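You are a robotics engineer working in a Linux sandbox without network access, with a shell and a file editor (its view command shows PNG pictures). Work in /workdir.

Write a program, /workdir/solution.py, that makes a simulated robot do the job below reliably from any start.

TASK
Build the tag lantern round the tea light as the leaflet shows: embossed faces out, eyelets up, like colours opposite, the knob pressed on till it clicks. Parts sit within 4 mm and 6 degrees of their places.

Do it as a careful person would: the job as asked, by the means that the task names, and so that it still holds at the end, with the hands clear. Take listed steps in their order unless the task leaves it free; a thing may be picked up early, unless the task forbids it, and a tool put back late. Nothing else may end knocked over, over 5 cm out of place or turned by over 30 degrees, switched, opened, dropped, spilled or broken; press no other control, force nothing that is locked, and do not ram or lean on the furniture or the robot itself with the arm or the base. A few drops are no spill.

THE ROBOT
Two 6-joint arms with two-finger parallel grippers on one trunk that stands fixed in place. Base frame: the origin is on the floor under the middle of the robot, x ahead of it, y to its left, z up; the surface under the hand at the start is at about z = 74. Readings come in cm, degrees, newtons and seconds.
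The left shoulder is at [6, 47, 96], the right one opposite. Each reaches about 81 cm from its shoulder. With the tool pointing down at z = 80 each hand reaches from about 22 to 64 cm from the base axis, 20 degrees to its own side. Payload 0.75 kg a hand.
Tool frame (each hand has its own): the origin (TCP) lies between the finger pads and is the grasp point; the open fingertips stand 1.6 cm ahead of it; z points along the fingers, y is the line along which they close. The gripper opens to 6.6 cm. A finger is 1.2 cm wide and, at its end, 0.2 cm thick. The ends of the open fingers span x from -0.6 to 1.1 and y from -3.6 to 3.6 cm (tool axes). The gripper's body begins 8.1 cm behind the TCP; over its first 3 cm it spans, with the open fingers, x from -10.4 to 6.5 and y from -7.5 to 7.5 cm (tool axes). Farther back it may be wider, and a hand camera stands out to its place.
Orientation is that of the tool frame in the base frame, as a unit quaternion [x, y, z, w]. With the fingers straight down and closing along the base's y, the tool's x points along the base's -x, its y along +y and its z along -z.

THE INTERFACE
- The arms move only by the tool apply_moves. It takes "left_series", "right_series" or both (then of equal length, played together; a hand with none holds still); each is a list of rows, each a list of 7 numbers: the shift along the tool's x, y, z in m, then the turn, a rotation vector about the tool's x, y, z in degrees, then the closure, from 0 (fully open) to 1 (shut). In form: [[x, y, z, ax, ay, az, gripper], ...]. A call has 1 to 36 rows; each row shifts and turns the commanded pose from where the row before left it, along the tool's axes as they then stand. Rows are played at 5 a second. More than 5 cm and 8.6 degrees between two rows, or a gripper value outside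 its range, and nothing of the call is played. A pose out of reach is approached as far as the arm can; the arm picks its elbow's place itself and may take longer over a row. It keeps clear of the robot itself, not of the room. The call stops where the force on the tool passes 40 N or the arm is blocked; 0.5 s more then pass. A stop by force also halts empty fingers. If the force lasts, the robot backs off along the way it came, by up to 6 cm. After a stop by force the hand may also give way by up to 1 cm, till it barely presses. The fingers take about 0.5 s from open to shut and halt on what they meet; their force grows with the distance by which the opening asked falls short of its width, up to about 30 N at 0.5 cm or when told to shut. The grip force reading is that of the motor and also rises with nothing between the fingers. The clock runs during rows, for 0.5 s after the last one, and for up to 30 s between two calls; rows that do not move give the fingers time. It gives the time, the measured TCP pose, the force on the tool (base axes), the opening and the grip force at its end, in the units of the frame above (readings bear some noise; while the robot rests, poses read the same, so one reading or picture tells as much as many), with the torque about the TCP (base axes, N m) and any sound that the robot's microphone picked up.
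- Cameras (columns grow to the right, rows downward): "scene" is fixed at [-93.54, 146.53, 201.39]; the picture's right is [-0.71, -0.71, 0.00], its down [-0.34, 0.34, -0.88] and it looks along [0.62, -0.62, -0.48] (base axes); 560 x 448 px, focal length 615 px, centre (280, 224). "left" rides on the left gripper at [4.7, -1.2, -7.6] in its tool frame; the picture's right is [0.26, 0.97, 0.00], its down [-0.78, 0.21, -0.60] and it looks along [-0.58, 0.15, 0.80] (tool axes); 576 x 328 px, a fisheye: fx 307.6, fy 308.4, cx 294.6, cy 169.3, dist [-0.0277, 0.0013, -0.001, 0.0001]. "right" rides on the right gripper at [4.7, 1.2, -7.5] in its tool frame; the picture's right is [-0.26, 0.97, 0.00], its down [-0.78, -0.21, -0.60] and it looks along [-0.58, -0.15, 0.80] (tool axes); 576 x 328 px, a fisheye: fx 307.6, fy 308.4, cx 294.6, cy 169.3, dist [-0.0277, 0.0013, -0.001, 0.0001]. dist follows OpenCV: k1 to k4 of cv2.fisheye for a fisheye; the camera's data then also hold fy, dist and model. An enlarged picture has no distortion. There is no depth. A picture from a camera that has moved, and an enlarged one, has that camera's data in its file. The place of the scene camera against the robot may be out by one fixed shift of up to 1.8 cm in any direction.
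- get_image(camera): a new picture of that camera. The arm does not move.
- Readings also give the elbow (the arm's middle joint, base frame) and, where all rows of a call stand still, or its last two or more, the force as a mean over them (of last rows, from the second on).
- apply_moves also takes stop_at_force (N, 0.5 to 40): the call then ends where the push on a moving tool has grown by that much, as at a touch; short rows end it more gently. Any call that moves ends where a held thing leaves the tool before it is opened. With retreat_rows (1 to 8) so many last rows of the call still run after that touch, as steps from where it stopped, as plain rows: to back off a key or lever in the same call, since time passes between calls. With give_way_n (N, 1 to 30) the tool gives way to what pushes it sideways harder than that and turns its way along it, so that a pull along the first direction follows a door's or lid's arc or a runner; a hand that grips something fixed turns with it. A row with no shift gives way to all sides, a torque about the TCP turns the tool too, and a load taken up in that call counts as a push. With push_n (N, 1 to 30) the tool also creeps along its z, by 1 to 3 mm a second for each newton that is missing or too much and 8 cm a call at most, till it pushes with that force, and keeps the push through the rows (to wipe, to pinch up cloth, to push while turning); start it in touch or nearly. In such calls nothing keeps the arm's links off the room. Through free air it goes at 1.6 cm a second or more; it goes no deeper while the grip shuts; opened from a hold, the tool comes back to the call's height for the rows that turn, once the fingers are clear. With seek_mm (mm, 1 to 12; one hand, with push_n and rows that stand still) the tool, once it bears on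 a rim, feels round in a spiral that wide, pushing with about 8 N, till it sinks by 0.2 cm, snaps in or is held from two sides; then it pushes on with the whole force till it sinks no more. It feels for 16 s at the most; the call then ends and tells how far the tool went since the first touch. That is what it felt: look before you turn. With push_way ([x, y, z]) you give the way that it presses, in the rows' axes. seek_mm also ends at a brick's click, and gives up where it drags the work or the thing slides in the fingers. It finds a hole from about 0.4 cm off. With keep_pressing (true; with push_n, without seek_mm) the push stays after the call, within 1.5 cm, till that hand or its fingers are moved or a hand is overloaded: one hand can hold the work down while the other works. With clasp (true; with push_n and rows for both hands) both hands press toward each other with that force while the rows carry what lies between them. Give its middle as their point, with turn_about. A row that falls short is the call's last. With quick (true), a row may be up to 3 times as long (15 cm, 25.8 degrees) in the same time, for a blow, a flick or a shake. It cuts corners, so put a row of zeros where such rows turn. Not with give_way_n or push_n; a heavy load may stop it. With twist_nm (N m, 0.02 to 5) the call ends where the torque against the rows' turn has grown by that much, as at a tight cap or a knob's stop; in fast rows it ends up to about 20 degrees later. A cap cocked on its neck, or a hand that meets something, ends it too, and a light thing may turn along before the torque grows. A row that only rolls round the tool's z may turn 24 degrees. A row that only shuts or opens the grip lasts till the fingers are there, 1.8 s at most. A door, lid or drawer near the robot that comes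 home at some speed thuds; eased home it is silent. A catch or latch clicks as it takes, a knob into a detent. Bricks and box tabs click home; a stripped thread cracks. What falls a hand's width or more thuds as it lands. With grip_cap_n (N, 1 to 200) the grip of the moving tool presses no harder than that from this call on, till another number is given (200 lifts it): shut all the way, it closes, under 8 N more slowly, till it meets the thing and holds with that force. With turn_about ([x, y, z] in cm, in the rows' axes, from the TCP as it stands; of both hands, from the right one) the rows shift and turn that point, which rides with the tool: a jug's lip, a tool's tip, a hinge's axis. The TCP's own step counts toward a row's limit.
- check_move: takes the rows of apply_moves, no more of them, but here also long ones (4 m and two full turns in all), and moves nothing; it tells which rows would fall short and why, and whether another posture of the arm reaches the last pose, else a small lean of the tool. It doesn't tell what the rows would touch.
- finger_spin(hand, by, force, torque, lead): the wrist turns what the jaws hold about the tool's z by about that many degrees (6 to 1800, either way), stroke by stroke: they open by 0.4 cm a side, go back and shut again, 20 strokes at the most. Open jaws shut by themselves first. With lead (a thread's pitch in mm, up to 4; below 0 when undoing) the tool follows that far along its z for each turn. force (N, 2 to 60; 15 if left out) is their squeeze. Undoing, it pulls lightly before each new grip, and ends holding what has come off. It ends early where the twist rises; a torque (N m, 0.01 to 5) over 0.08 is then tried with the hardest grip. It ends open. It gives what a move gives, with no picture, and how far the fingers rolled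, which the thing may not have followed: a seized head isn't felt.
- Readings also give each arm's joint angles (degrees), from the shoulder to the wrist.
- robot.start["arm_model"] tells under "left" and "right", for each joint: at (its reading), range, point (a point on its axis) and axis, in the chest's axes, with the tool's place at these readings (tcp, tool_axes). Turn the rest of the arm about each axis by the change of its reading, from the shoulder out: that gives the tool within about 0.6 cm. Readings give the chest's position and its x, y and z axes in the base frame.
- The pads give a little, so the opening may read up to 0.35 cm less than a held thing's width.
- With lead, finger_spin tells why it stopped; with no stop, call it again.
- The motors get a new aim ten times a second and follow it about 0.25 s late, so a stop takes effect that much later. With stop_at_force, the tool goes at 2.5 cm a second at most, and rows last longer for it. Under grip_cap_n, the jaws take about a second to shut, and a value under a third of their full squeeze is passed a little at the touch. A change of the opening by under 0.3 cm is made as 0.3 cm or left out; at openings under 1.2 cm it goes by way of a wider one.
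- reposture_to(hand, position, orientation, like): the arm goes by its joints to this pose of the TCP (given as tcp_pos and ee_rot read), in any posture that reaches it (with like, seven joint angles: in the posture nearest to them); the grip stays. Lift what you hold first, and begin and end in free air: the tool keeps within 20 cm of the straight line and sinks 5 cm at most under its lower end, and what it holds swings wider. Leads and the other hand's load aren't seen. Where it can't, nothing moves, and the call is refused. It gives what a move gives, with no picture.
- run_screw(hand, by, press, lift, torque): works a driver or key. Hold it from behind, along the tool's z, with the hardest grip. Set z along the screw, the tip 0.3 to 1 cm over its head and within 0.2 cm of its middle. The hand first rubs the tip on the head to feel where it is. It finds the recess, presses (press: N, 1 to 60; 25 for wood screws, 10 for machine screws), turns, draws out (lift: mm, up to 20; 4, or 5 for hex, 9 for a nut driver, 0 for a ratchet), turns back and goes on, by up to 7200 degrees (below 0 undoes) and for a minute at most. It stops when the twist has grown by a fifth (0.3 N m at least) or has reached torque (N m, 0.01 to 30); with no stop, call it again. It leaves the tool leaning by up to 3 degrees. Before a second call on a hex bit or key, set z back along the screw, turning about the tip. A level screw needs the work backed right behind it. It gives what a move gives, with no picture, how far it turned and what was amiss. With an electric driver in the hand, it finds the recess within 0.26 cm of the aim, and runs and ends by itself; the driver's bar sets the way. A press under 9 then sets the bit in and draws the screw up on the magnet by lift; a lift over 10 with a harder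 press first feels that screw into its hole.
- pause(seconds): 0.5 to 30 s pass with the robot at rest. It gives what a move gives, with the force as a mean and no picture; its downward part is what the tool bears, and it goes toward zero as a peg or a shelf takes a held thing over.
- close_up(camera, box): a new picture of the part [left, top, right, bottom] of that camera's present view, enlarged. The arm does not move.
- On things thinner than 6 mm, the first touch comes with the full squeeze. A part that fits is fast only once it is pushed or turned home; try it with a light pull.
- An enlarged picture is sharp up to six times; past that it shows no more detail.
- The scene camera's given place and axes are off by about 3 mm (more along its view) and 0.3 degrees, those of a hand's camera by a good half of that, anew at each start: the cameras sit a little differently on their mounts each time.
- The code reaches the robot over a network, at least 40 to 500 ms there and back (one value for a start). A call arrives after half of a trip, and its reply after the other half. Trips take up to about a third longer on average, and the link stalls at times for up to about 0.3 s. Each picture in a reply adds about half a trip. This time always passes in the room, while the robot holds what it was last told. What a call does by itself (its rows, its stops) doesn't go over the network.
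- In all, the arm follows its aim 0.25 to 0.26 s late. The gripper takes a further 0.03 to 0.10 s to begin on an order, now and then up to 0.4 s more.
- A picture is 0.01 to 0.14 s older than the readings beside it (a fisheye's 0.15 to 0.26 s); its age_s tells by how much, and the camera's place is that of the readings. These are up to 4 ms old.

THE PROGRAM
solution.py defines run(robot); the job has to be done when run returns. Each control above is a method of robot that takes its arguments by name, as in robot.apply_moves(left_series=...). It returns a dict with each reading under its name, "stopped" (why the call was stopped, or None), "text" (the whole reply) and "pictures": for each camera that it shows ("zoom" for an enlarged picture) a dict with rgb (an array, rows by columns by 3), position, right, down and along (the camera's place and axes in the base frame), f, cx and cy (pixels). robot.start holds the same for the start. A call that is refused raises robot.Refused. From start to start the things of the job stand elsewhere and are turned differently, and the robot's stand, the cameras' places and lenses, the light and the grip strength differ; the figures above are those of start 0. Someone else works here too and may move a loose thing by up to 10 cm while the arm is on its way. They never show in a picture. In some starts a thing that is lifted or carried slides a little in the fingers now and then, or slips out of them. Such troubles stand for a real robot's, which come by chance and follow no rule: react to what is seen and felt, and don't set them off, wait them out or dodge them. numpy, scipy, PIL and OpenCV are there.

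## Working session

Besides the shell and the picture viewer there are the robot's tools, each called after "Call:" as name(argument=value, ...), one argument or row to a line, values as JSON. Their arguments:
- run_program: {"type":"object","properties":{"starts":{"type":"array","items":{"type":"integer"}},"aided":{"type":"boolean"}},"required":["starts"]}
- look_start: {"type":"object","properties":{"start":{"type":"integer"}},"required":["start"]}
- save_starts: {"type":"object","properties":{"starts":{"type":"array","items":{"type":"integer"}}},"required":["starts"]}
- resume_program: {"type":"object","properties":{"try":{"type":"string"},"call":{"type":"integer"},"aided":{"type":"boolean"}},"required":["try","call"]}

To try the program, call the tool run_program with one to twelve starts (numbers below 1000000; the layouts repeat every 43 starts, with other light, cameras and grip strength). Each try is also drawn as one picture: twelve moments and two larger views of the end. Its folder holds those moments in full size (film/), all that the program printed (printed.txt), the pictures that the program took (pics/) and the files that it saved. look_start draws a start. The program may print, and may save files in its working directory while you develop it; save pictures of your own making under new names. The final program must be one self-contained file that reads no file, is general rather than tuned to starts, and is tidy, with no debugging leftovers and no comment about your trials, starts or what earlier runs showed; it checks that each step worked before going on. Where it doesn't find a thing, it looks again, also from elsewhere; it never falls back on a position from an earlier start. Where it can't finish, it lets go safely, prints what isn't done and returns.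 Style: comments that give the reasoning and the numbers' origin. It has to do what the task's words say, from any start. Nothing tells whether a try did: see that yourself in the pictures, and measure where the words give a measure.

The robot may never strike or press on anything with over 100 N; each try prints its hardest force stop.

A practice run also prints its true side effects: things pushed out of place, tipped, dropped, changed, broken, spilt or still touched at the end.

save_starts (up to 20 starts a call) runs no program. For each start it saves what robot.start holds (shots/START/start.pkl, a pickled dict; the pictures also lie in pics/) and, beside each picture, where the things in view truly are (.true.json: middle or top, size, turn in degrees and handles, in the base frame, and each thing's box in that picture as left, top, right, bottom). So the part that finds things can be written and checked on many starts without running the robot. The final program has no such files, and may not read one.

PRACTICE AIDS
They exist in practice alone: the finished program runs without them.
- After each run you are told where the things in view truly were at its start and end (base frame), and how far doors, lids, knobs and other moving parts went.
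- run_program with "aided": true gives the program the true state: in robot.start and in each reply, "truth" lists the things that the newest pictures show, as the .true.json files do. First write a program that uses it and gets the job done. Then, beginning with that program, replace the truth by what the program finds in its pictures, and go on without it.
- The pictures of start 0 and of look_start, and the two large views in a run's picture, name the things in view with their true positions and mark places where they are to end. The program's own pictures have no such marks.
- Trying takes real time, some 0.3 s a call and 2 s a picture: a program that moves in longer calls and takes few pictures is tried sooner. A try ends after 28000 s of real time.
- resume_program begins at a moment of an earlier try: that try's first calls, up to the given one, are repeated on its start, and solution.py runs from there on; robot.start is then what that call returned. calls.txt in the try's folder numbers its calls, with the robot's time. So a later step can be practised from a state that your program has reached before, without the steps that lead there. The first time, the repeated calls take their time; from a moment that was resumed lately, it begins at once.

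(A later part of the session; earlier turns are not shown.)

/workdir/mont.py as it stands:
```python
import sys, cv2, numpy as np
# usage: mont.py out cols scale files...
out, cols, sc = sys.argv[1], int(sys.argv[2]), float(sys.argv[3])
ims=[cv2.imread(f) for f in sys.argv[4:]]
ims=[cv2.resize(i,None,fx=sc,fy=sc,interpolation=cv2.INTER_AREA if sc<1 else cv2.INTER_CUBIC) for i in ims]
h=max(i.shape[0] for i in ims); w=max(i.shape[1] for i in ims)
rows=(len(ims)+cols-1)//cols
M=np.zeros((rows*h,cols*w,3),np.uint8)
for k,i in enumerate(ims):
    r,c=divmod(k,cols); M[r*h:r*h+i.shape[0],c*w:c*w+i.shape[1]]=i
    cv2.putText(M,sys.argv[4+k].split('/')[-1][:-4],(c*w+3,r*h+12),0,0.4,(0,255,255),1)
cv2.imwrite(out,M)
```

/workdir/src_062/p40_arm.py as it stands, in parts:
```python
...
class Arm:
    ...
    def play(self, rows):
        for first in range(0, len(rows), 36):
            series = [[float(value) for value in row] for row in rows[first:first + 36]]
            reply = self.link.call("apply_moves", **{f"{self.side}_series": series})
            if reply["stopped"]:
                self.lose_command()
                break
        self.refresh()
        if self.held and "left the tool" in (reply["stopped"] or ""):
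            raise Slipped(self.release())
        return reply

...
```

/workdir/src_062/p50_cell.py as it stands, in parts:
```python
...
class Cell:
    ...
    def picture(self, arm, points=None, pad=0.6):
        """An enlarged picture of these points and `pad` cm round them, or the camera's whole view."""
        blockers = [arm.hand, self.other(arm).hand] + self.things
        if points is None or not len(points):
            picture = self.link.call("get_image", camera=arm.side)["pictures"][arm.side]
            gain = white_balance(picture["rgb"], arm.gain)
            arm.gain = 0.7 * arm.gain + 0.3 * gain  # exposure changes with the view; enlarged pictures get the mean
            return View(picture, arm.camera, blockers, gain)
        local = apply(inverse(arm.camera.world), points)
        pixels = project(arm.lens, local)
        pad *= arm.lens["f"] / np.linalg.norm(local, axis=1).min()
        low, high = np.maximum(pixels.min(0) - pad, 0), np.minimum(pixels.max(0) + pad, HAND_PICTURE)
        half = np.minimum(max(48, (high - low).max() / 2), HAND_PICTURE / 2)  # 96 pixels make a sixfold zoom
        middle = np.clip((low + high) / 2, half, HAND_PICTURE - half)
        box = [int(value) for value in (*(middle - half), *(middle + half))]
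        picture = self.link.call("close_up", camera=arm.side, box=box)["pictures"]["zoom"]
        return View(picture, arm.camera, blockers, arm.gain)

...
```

View /workdir/chk/four_062.png

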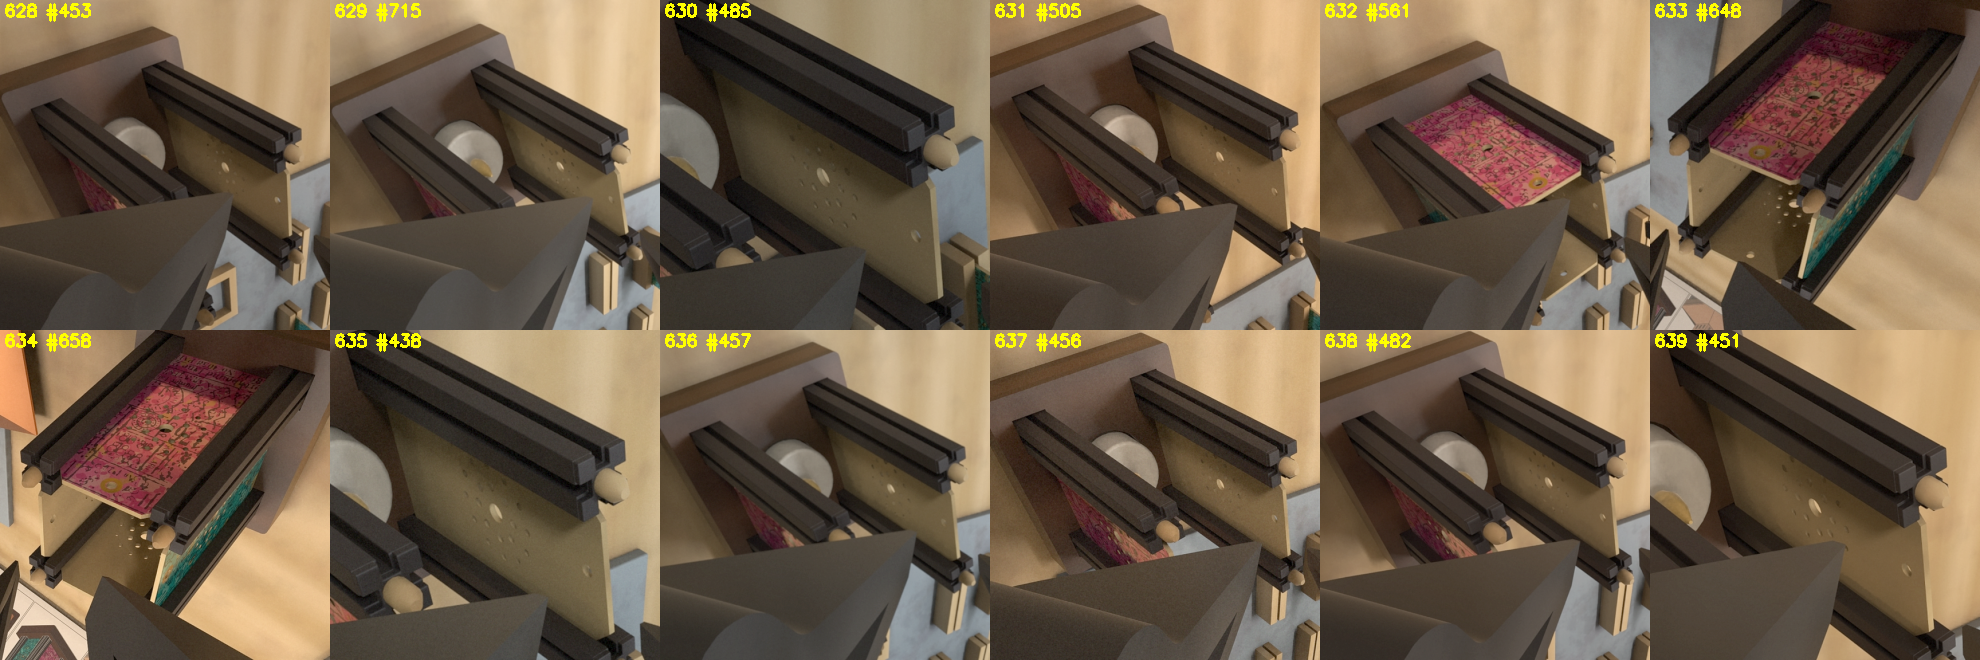

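View /workdir/chk/inside_062.png

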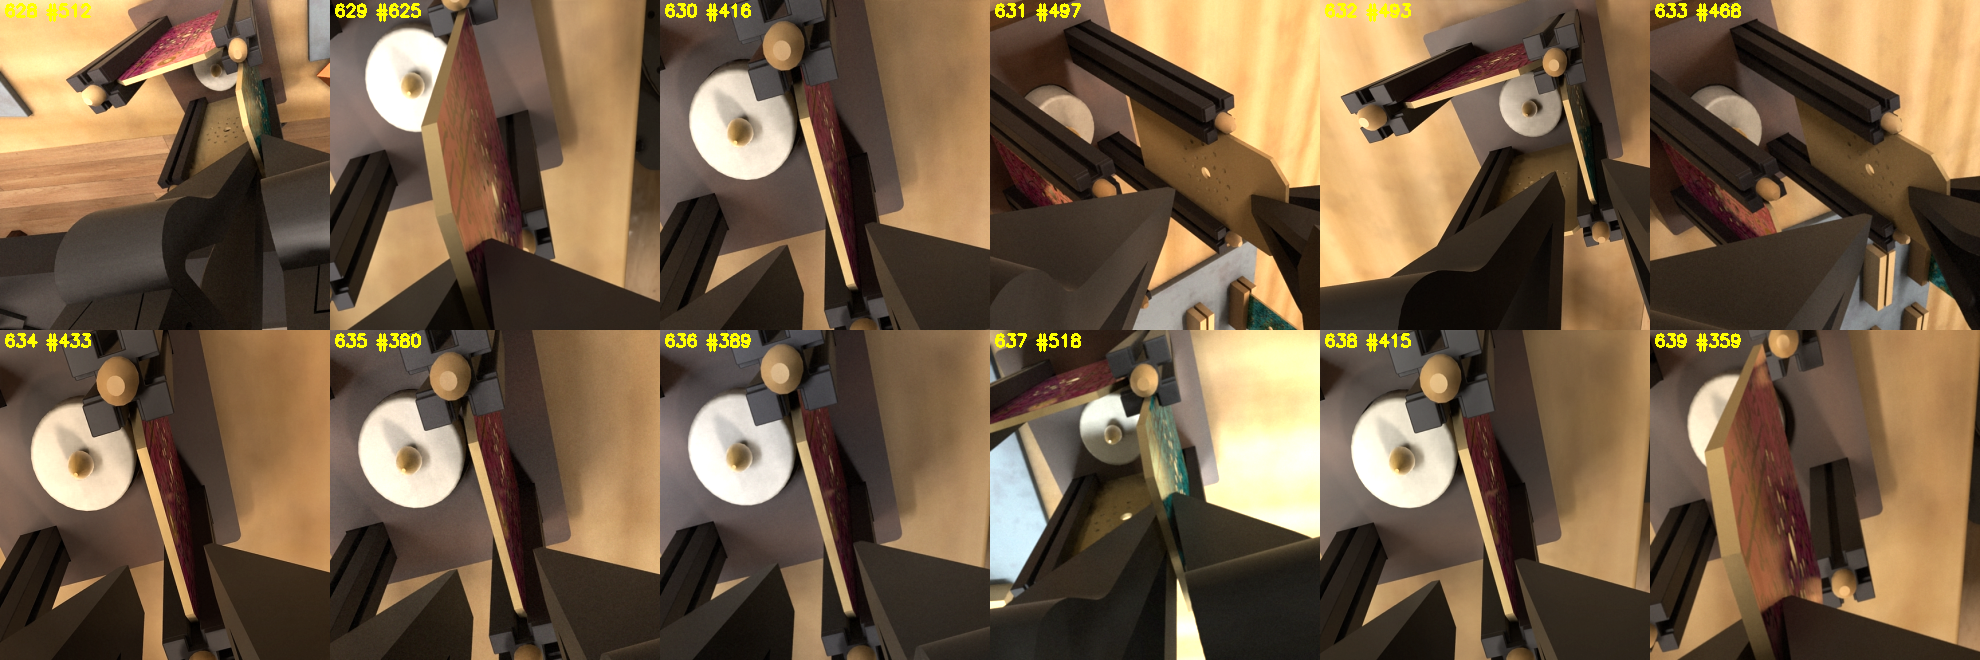

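View /workdir/runs/062_start636/film.png

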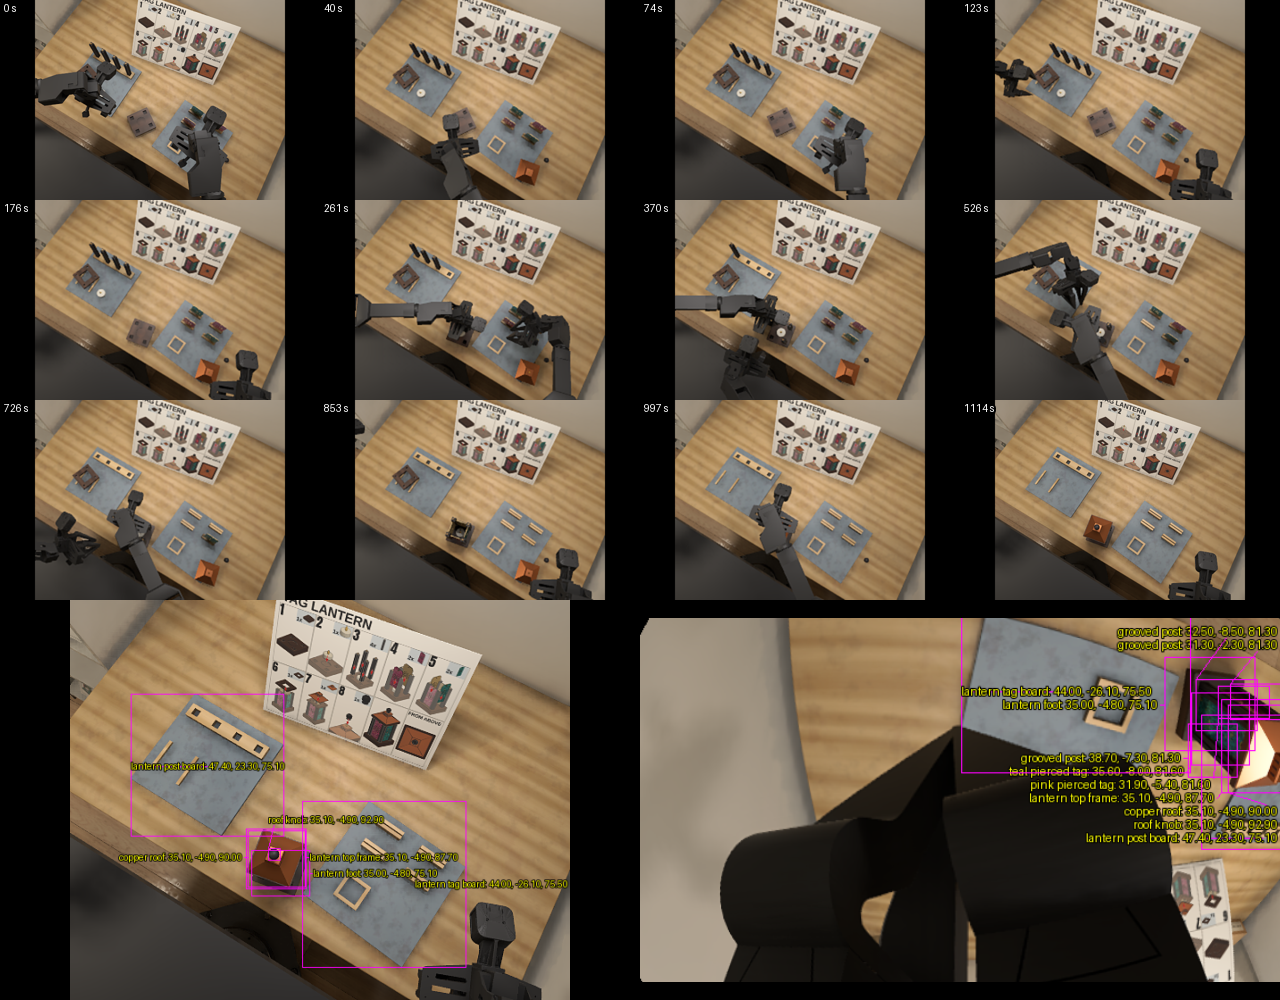

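```bash
cd /workdir; cat runs/062_start639/printed.txt; awk '{print $1,$2,$4}' runs/062_start639/calls.txt | awk '$2>930 && $2<1130' | tr '\n' ';' | sed 's/apply_moves/m/g; s/close_up/z/g; s/get_image/I/g' | cut -c1-3000; echo; ls runs/062_start639/pics | tail -40 | tr '\n' ' '
```

```text
frame: the post sticks aslant in its socket; trying again
The lantern is built.
533 931.2 z;534 931.5 z;535 938.1 m;536 939.5 m;537 945.7 m;538 946.0 z;539 947.8 m;540 948.0 z;541 949.6 m;542 950.7 m;543 951.9 m;544 953.3 m;545 955.1 m;546 956.4 m;547 963.7 m;548 964.8 m;549 973.0 m;550 973.3 z;551 973.7 z;552 975.6 z;553 976.0 z;554 984.2 m;555 986.0 m;556 993.2 m;557 995.0 m;558 1003.2 m;559 1011.2 m;560 1016.6 m;561 1024.7 m;562 1026.4 m;563 1028.2 m;564 1029.8 m;565 1037.2 m;566 1038.4 m;567 1045.3 m;568 1045.6 z;569 1046.0 z;570 1048.0 z;571 1048.3 z;572 1050.5 m;573 1051.6 m;574 1051.9 z;575 1052.4 z;576 1053.2 z;577 1053.6 z;578 1055.7 m;579 1056.9 m;580 1058.1 m;581 1059.3 m;582 1060.5 m;583 1061.6 m;584 1062.8 m;585 1063.9 m;586 1065.1 m;587 1066.9 m;588 1068.7 m;589 1070.1 m;590 1071.5 m;591 1073.5 m;592 1073.8 z;593 1074.1 z;594 1074.9 z;595 1075.3 z;596 1083.7 m;597 1085.1 m;598 1090.8 m;599 1091.0 z;600 1092.8 m;601 1093.0 z;602 1094.6 m;603 1095.8 m;604 1096.9 m;605 1098.2 m;606 1099.3 m;607 1100.7 m;608 1102.5 m;609 1103.7 m;610 1111.3 m;611 1112.5 m;612 1120.7 m;613 1121.0 z;614 1121.4 z;615 1122.2 z;616 1122.6 z;617 1125.0 m;618 1125.2 z;619 1125.6 z;620 1126.5 z;621 1126.9 z;622 1129.2 m;

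703_zoom.json 703_zoom.png 705_zoom.json 705_zoom.png 710_zoom.json 710_zoom.png 712_zoom.json 712_zoom.png 721_zoom.json 721_zoom.png 722_zoom.json 722_zoom.png 723_zoom.json 723_zoom.png 724_zoom.json 724_zoom.png 727_zoom.json 727_zoom.png 728_zoom.json 728_zoom.png 729_zoom.json 729_zoom.png 730_zoom.json 730_zoom.png 753_zoom.json 753_zoom.png 754_zoom.json 754_zoom.png 755_zoom.json 755_zoom.png 756_zoom.json 756_zoom.png 760_zoom.json 760_zoom.png 761_zoom.json 761_zoom.png 763_zoom.json 763_zoom.png 764_zoom.json 764_zoom.png 
```

```bash
cd /workdir; cat src/p55_survey.py
```

```text
# ======================================================================================
# The survey: the arms' offsets, and where the parts lie.
# ======================================================================================

GRID_STEP = 0.5
GRID = np.stack(np.meshgrid(np.arange(24, 68, GRID_STEP), np.arange(-62, 54, GRID_STEP), indexing="ij"), -1)


def around(place, radius):
    return np.linalg.norm(GRID - place[:2], axis=-1) < radius


def patches(views, test, width, heights, known=()):
    """A map of the table: how much each place looks like a patch of that colour and width."""
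    total, count = np.zeros((2, GRID[..., 0].size))
    for view, z in itertools.product(views, heights):
        points = np.c_[GRID.reshape(-1, 2), np.full(len(total), z)]
        seen = view.sees(points, known)
        if seen.any():
            total[seen] += test(view.colours(view.project(points[seen])))
            count[seen] += 1
    share = (total / (count + 0.3 * len(heights))).reshape(GRID.shape[:2])
    inner, outer = (cv2.blur(share, (2 * int(size / GRID_STEP / 2) + 1,) * 2) for size in (0.8 * width, width + 5))
    return inner - outer


def peaks(score, count, least=0.05):
    """The best places on a map, 4 cm or more apart."""
    score, found = score.copy(), []
    while len(found) < count and score.max() > least:
        found.append(GRID[np.unravel_index(score.argmax(), score.shape)])
        score[around(found[-1], 4)] = 0
    return found


def board_pose(score, places):
    """The pose of a board that puts all its places on high spots of a map."""
    best = -np.inf, None
    for yaw in range(-30, 31, 2):
        steps = np.round(np.array(places) @ turn([0, 0, yaw])[:2, :2].T / GRID_STEP).astype(int)
        total = sum(np.roll(np.sqrt(score.clip(0)), -step, (0, 1)) for step in steps)
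        if total.max() > best[0]:
            best = total.max(), upright([*GRID[np.unravel_index(total.argmax(), total.shape)], BOARD_Z], yaw)
    return best[1]


def axis_turns(tilts, apart, yaws=(0,)):
    """Turns that tilt the z axis by these angles, in directions about `apart` degrees from each other."""
    return [turn(tilt * heading(way)) @ turn([0, 0, yaw]) for tilt in tilts for yaw in yaws
            for way in np.linspace(0, 360, max(1, round(360 * np.sin(tilt * RAD) / apart)), endpoint=False)]


# How a loose part shows from afar (colour, width, height), and how it may lie: the height of its
# origin over the ground, the turns to try, and the doubt of its pose round each of them.
Look = collections.namedtuple("Look", "test width height origin turns doubt")
QUARTER = axis_turns((0,), 360, range(0, 90, 15))
LOOKS = {FOOT: Look(is_dark_wood, 10, 76.0, FOOT_HEIGHT, QUARTER, (0.7, 0.7, 1.2, 3, 3, 6)),
         FRAME: Look(is_dark_wood, 9, 76.3, 0.7, QUARTER, (0.7, 0.7, 0.6, 6, 6, 6)),
         ROOF: Look(is_red_copper, 8, 76.5, 1.3, QUARTER, (0.7, 0.7, 0.6, 7, 7, 6)),
         TEA_LIGHT: Look(is_pale, 3.8, 76.0, 0.2, axis_turns((0, 15, 30), 20), (0.7, 0.7, 0.4, 7, 7, 6)),
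         KNOB: Look(is_jet, 2, 75.6, 1.05, axis_turns(range(0, 181, 30), 30), (0.7, 0.7, 0.25, 10, 10, 6))}
# A part that has fallen may lean on something, or lie on its side; the roof then rests at 131 degrees.
WIDE = (0.9, 0.9, 0.9, 9, 9, 9)
TUMBLED = {FRAME: Look(is_dark_wood, 8, 78.0, 3.0, axis_turns((25, 50, 75), 25, (0, 30, 60)), WIDE),
           ROOF: Look(is_red_copper, 7, 78.5, 3.3, axis_turns((25, 50, 75, 105, 131), 25, (0, 30, 60)), WIDE)}
ENOUGH_SUPPORT = 0.55


class Survey(Cell):
    def __init__(self, robot):
        super().__init__(robot)
        self.foot, self.tea_light = Body(np.eye(4), FOOT, name="foot"), Body(np.eye(4), TEA_LIGHT, name="tea light")
        self.frame, self.roof = Body(np.eye(4), FRAME, name="frame"), Body(np.eye(4), ROOF, name="roof")
        self.knob = Body(np.eye(4), KNOB, name="knob")
        self.posts, self.tags = [], []

    def survey(self):
        # Until the parts are known, the hands keep above all that may stand on the table, and off the shelf.
        unknown = Body(np.eye(4), make_blocks(((25, 70), (-55, 45), (70, 90)), ((63, 90), (-30, 30), (70, 102)),
                                              ((51, 100), (51, 110), (60, 112))))
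        self.furniture.append(unknown)
        self.find_mount(self.left)
        self.find_mount(self.right)
        self.calibrate()
        left, right = self.overlook(self.left), self.overlook(self.right)
        self.posts = self.find_board(self.left, left, POST_BOARD, POST_PLACES, {POST: is_jet})
        self.tags = self.find_board(self.right, right, TAG_BOARD, TAG_PLACES, {PINK_TAG: is_pink, TEAL_TAG: is_teal})
        # From the tag board's middle, the table begins 20 cm nearer. The leaflet begins 15 cm or more farther
        # and leans back by 29 degrees; the shelf begins 11 cm farther and 89 cm to the left.
        x, y, _ = self.tags[0].parent.at
        leaflet = np.vstack([box_corners((x + front, x + 45), (-60, 30), (z,)) for front, z in ((15, 74), (29.5, 101))])
        shelf = make_blocks(((x + 10.5, 100), (y + 88, 110), (60, 112)))
        self.furniture += [Body(np.eye(4), Shape().solid(leaflet, edges=False)), Body(np.eye(4), shelf)]
        self.furniture.remove(unknown)
        self.table_front = x - 19
        self.open_table = (GRID[..., 0] > self.table_front) & ((GRID[..., 0] < x + 16) | (GRID[..., 1] > 30))
        self.find(self.left, self.frame, left)
        self.find(self.left, self.tea_light, left)
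        self.find(self.right, self.roof, right)

    def park(self, arm):
        side = np.sign(arm.shoulder[1])
        aside = tool([32, 40 * side, 105], -20 * side)
        try:
            self.travel(arm, aside)
        except Trouble:
            self.draw_clear(arm)
            self.travel(arm, aside)

    def find_mount(self, arm):
        """A hand's camera may sit 6 mm off its given place, which is more than some grips are deep.
        Its own fingertips show by how much; if their background is poor, it looks again elsewhere."""
        fingers = Body(np.eye(4), make_fingertips(arm.reading("opening")))
        for _ in range(2):
            view = self.picture(arm)
            view.blockers, view.camera = [], Body(arm.mount, doubt=(0.15, 0.15, 0.3, 0.17, 0.17, 0.17))
            if Fit([view], [fingers], [view.camera]).run().support()[0] > 0.7:
                arm.mount = view.camera.T
                return arm.refresh()
            self.park(arm)

    def calibrate(self):
        """Each joint truly stands some degrees off its reading. Both hands look at the foot from
        three sides; the offsets are those under which it is one foot, lying flat on the table."""
        for _ in range(3):
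            sightings = []
            for arm in (self.left, self.right):
                arm.offsets, arm.doubt = np.zeros(6), RAW_DOUBT
            for arm in (self.left, self.right):
                self.park(self.other(arm))
                for slant, swing in ((35, 0), (50, 25), (40, -25)):
                    self.sight_foot(arm, slant, swing, bool(sightings))
                    sightings.append((arm, arm.joints(), inverse(self.foot.T) @ arm.hand.world))
                    misfit = self.solve_offsets(sightings)
            # If the foot was moved meanwhile, the sightings don't agree.
            if misfit < 4:
                self.left.doubt = self.right.doubt = HAND_DOUBT
                self.things.append(self.foot)
                return
        raise Trouble("the arms' offsets could not be measured")

    def sight_foot(self, arm, slant, swing, known):
        """Lays the foot on a picture, with the hand taken to be where it is believed. A finger or the
        picture's edge may cut it off, so the likeliest patch gets a second look that is aimed at it."""
        look = LOOKS[FOOT]
        for spot in [self.foot.at[:2]] * known + [(46, -3), (37, -3), (55, -3), (42, 8), (42, -14)]:
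            with contextlib.suppress(Trouble):  # a spot may be out of this arm's sight
                for _ in range(2):
                    points = np.r_[spot, look.height] + square_stack((6, 0))
                    azimuth = bearing(spot - arm.shoulder[:2]) + swing
                    self.travel(arm, self.viewpoint(arm, points, 30, slant, [azimuth]), 3)
                    score = patches([self.overview(arm)], look.test, look.width, [look.height])
                    places = peaks(score * (np.abs(GRID[..., 1]) < 22), 2)
                    for place in places:
                        # The foot's edges all show, 0.9 of them or so. From a patch whose middle is 3 cm
                        # off, half of them may fit; the search is then made again from there.
                        share, view = self.examine(arm, self.foot, look, place)
                        if share > 0.75 or self.try_turns([view], self.foot, look, self.foot.at) > 0.75:
                            return
                    if not places:
                        break
                    spot = places[0]
        raise Lost(self.foot)

    def solve_offsets(self, sightings):
        """Fits the offsets and the foot's place; returns the largest misfit, in units of the usual one."""
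        def foot_at(x):
            return upright([x[12], x[13], TABLE_Z + FOOT_HEIGHT], x[14])

        def misfits(x):
            found = []
            for arm, joints, from_foot in sightings:
                hand = arm.kinematics.forward(joints + (x[:6] if arm is self.left else x[6:12]))
                quarter = 90 * np.round((yaw_of(hand @ inverse(from_foot)) - x[14]) / 90)
                found.append(difference(hand, foot_at(x) @ upright((0, 0, 0), quarter) @ from_foot))
            return np.r_[(np.array(found) / [0.2, 0.2, 0.3, 0.3, 0.3, 0.3]).ravel(), x[:12] / 4]

        guess = np.r_[self.left.offsets, self.right.offsets, self.foot.at[:2], yaw_of(self.foot.T)]
        fit = least_squares(misfits, guess)
        self.left.offsets, self.right.offsets, self.foot.T = fit.x[:6], fit.x[6:12], foot_at(fit.x)
        return np.abs(fit.fun).max()

    def overview(self, arm):
        """The camera's whole view; the hands count as a little larger than they are, lest they pass for parts."""
        view = self.picture(arm)
        own = Body(arm.hand.T, make_hand(round(arm.reading("opening"), 1), 0.3))
        view.blockers = [own] + [Body(T, shape) for shape, T in self.other(arm).bodies()]
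        return view

    def overlook(self, arm, again=0):
        """Four views of the arm's half of the table, of which the fingers hide much; `again`, from other places."""
        side, views = np.sign(arm.shoulder[1]), []
        self.park(self.other(arm))
        places = ((8, -20), (15, 0), (27, 0), (41, -15)), ((8, 0), (12, -35), (22, 20), (46, -30))
        for y, swing in places[again % 2]:
            with contextlib.suppress(Trouble):  # the other views may do
                self.travel(arm, tool((34 + 6 * again, y * side, 101), swing * side, -12 + 8 * again * (y < 16)), 3)
                views.append(self.overview(arm))
        return views

    def find_board(self, arm, views, shape, places, kinds):
        """Finds a board by the four parts that stand on it, and returns those."""
        for again in range(1, 4):
            maps = {kind: patches(views, test, 2, (78, 80.5, 83)) for kind, test in kinds.items()}
            guess = board_pose(sum(maps.values()), places)
            board = Body(guess, shape, doubt=(0.7, 0.7, 0.02, 0.05, 0.05, 3), name="board")
            parts = []
            for x, y in places:
                near = around(apply(board.T, [x, y, 0]), 1.5)
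                kind = max(maps, key=lambda kind: maps[kind][near].sum())
                parts.append(Body(upright((x, y, 0), 180), kind, board, name="post" if kind is POST else "tag"))
            self.things += [board] + parts
            points = np.vstack([apply(part.world, part.shape.corners) for part in parts])
            self.park(self.other(arm))
            self.travel(arm, self.viewpoint(arm, points, 34, 45, [yaw_of(board.T)]), 3)
            fit = Fit([self.picture(arm, points, 2)], parts, [board]).search().run()
            if min(fit.support(part)[0] for part in parts) > 0.25:
                return parts
            del self.things[-5:]
            views = self.overlook(arm, again % 3)
        raise Trouble(f"the {parts[0].name}s are nowhere to be seen")

    def ground(self, place):
        """The height of the table or board at a place."""
        boards = [body for body in self.things if body.name == "board"]
        under = [board for board in boards if np.abs(apply(inverse(board.T), [*place[:2], BOARD_Z])).max() < 13]
        return under[0].at[2] if under else TABLE_Z

    def lay_on_ground(self, part):
        """Heights are found to some 3 mm, and a part that seemed sunk in the ground would leave the fingers no
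        room. A corner that seems deeper than that lies beside a board."""
        depths = np.array([self.ground(corner) - corner[2] for corner in apply(part.world, part.shape.corners)])
        part.T = shifted(part.T, depths[depths < 0.5].max(initial=0) * UP)

    def examine(self, arm, part, look, place):
        """Lays a part, turned every way it may lie, on an enlarged picture of a place."""
        half = 0.6 * look.width
        view = self.picture(arm, np.r_[place, look.height] + square_stack((half, -1), (half, 2)), 1.5)
        part.parent = None
        return self.try_turns([view], part, look, [*place, self.ground(place) + look.origin]), view

    def try_turns(self, views, part, look, at):
        part.doubt = np.array(look.doubt, float)
        return best_of(part, [pose(at, R) for R in look.turns],
                       lambda: Fit(views, [part], [part]).search().search(0.4).polish((5, 3)).merit(10, 40))

    def find(self, arm, part, views=None):
        """Finds a loose part: first its colour from afar, then its edges from two sides."""
        if part.name in ("post", "tag") and self.look_again(arm, part):
            return self.things.append(part)
        if part.shape not in LOOKS:
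            raise Trouble(f"the {part.name} no longer stands, and can't be picked up lying flat")
        usual, other = LOOKS[part.shape], self.other(arm)
        tumbled = TUMBLED.get(part.shape, usual)
        hope = 1.0 * (self.open_table & ~around(self.foot.at, 6))
        for arm, again, look in ((arm, 0, usual), (arm, 1, usual), (other, 0, usual), (arm, 0, tumbled),
                                 (other, 0, tumbled), (arm, 2, usual), (other, 1, usual), (arm, 1, tumbled)):
            score = patches(views or self.overlook(arm, again), look.test, look.width, [look.height], self.things)
            views = None
            hope.flat[(score * (hope > 0)).argmax()] = 1  # the likeliest place gets a look in every round
            for place in peaks(score * hope, 3):
                with contextlib.suppress(Trouble):  # a place may be out of this arm's sight
                    if self.inspect(arm, part, look, place):
                        return self.things.append(part)
                hope[around(place, 3)] *= 0.4  # so that others get their turn
        raise Trouble(f"the {part.name} is nowhere to be seen")

    def forget(self, part):
        self.things = [body for body in self.things if body is not part]
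        part.attach(None)

    def look_again(self, arm, part):
        """Whether a part shows, from some two sides, about where it was thought to stand."""
        points, believed = outline(part), part.T
        sight = [(body.shape, body.world) for body in self.things]
        self.park(self.other(arm))
        for swings in ((40, -40), (10, -65), (65, -10)):
            views = []
            for azimuth in bearing(part.at - arm.shoulder) + np.array(swings):
                self.travel(arm, self.viewpoint(arm, points, 28, 50, [azimuth], [(part.shape, part.world)], sight))
                views.append(self.picture(arm, points, 1.5))
            part.doubt = np.array([0.7, 0.7, 0.7, 3, 3, 4])
            Fit(views, [part], [part]).run()
            fit = Fit(views, [part], [part] + [view.camera.parent for view in views]).search(0.3).polish()
            if fit.support()[0] > 0.8 * ENOUGH_SUPPORT:
                return True
            part.T = believed
        return False

    def inspect(self, arm, part, look, place):
        """Whether a part lies at a place: what looks like it from one side must also do so from a second.
        Where these two don't agree, it looks from two other sides."""
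        points = np.r_[place, look.height] + square_stack((0.4 * look.width, 0))
        radial = bearing(points[0] - arm.shoulder)
        sight = [(body.shape, body.world) for body in self.things if body is not part]
        self.park(self.other(arm))
        # The part may reach 7 cm above the table, and so may others that are yet to be found.
        low = [(make_blocks(((20, 70), (-62, 50), (70, 81))), np.eye(4))]
        distance = 15 + look.width
        for swing in (25, -35):
            self.travel(arm, self.viewpoint(arm, points, distance, 35, [radial + swing], low, sight), 3)
            share, first = self.examine(arm, part, look, place)
            if share < 0.8 * ENOUGH_SUPPORT:
                return False
            self.travel(arm, self.viewpoint(arm, points, distance, 55, [radial - swing], low, sight), 3)
            second = self.picture(arm, apply(part.world, part.shape.corners), 1.5)
            # One picture tells a tilt poorly, and the second is lined up by it; so a poor fit is made again.
            for enough in (0.7, ENOUGH_SUPPORT):
                Fit([second], [part], [arm.hand]).search(1.5).search(0.4)
                self.try_turns([first, second], part, look, part.at)
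                fit = Fit([first, second], [part], [part, first.camera.parent, arm.hand]).search(0.3).polish()
                if fit.support()[0] > enough:
                    self.lay_on_ground(part)
                    # A tea light that has fallen on its flame would pass for one that leans by 45 degrees.
                    return part.shape is not TEA_LIGHT or tilt_of(part.T) < 38
        return False
```

```bash
cd /workdir; d=runs/062_start639/pics; ls $d/*.png | xargs -n1 basename | sort -n | awk -F_ '$1>560 && $1<640' | tr '\n' ' '; python - <<'E'
import json,glob
for j in sorted(glob.glob('/workdir/runs/062_start639/pics/*_zoom.json'), key=lambda f:int(f.split('/')[-1].split('_')[0])):
    n=int(j.split('/')[-1].split('_')[0])
    if 555<n<640:
        c=json.load(open(j)); print(n,[round(x) for x in c['position']], {k:v for k,v in c.items() if 'time' in k})
E
```

```text
565_zoom.png 566_zoom.png 567_zoom.png 568_zoom.png 575_zoom.png 576_zoom.png 577_zoom.png 578_zoom.png 582_zoom.png 583_zoom.png 584_zoom.png 585_zoom.png 589_zoom.png 592_zoom.png 602_zoom.png 603_zoom.png 604_zoom.png 605_zoom.png 621_zoom.png 622_zoom.png 623_zoom.png 624_zoom.png 627_zoom.png 628_zoom.png 629_zoom.png 630_zoom.png 556 [31, -8, 105] {}
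557 [31, -8, 105] {}
565 [18, 0, 100] {}
566 [18, 0, 100] {}
567 [31, -8, 104] {}
568 [31, -8, 104] {}
575 [18, 0, 100] {}
576 [18, 0, 100] {}
577 [31, -9, 98] {}
578 [31, -9, 98] {}
582 [18, 0, 100] {}
583 [18, 0, 100] {}
584 [31, -9, 99] {}
585 [31, -9, 99] {}
589 [39, 29, 90] {}
592 [38, 29, 87] {}
602 [46, -22, 92] {}
603 [46, -22, 92] {}
604 [28, -4, 96] {}
605 [28, -4, 96] {}
621 [37, -24, 97] {}
622 [37, -24, 97] {}
623 [29, -4, 96] {}
624 [29, -4, 96] {}
627 [36, -24, 97] {}
628 [36, -24, 97] {}
629 [29, -4, 96] {}
630 [29, -4, 96] {}
```

```bash
cd /workdir; d=runs/062_start639/pics; python mont.py chk/r.png 3 0.8 $d/582_zoom.png $d/584_zoom.png $d/602_zoom.png $d/603_zoom.png $d/604_zoom.png $d/621_zoom.png $d/622_zoom.png $d/623_zoom.png $d/627_zoom.png
```

```text
(no output)
```

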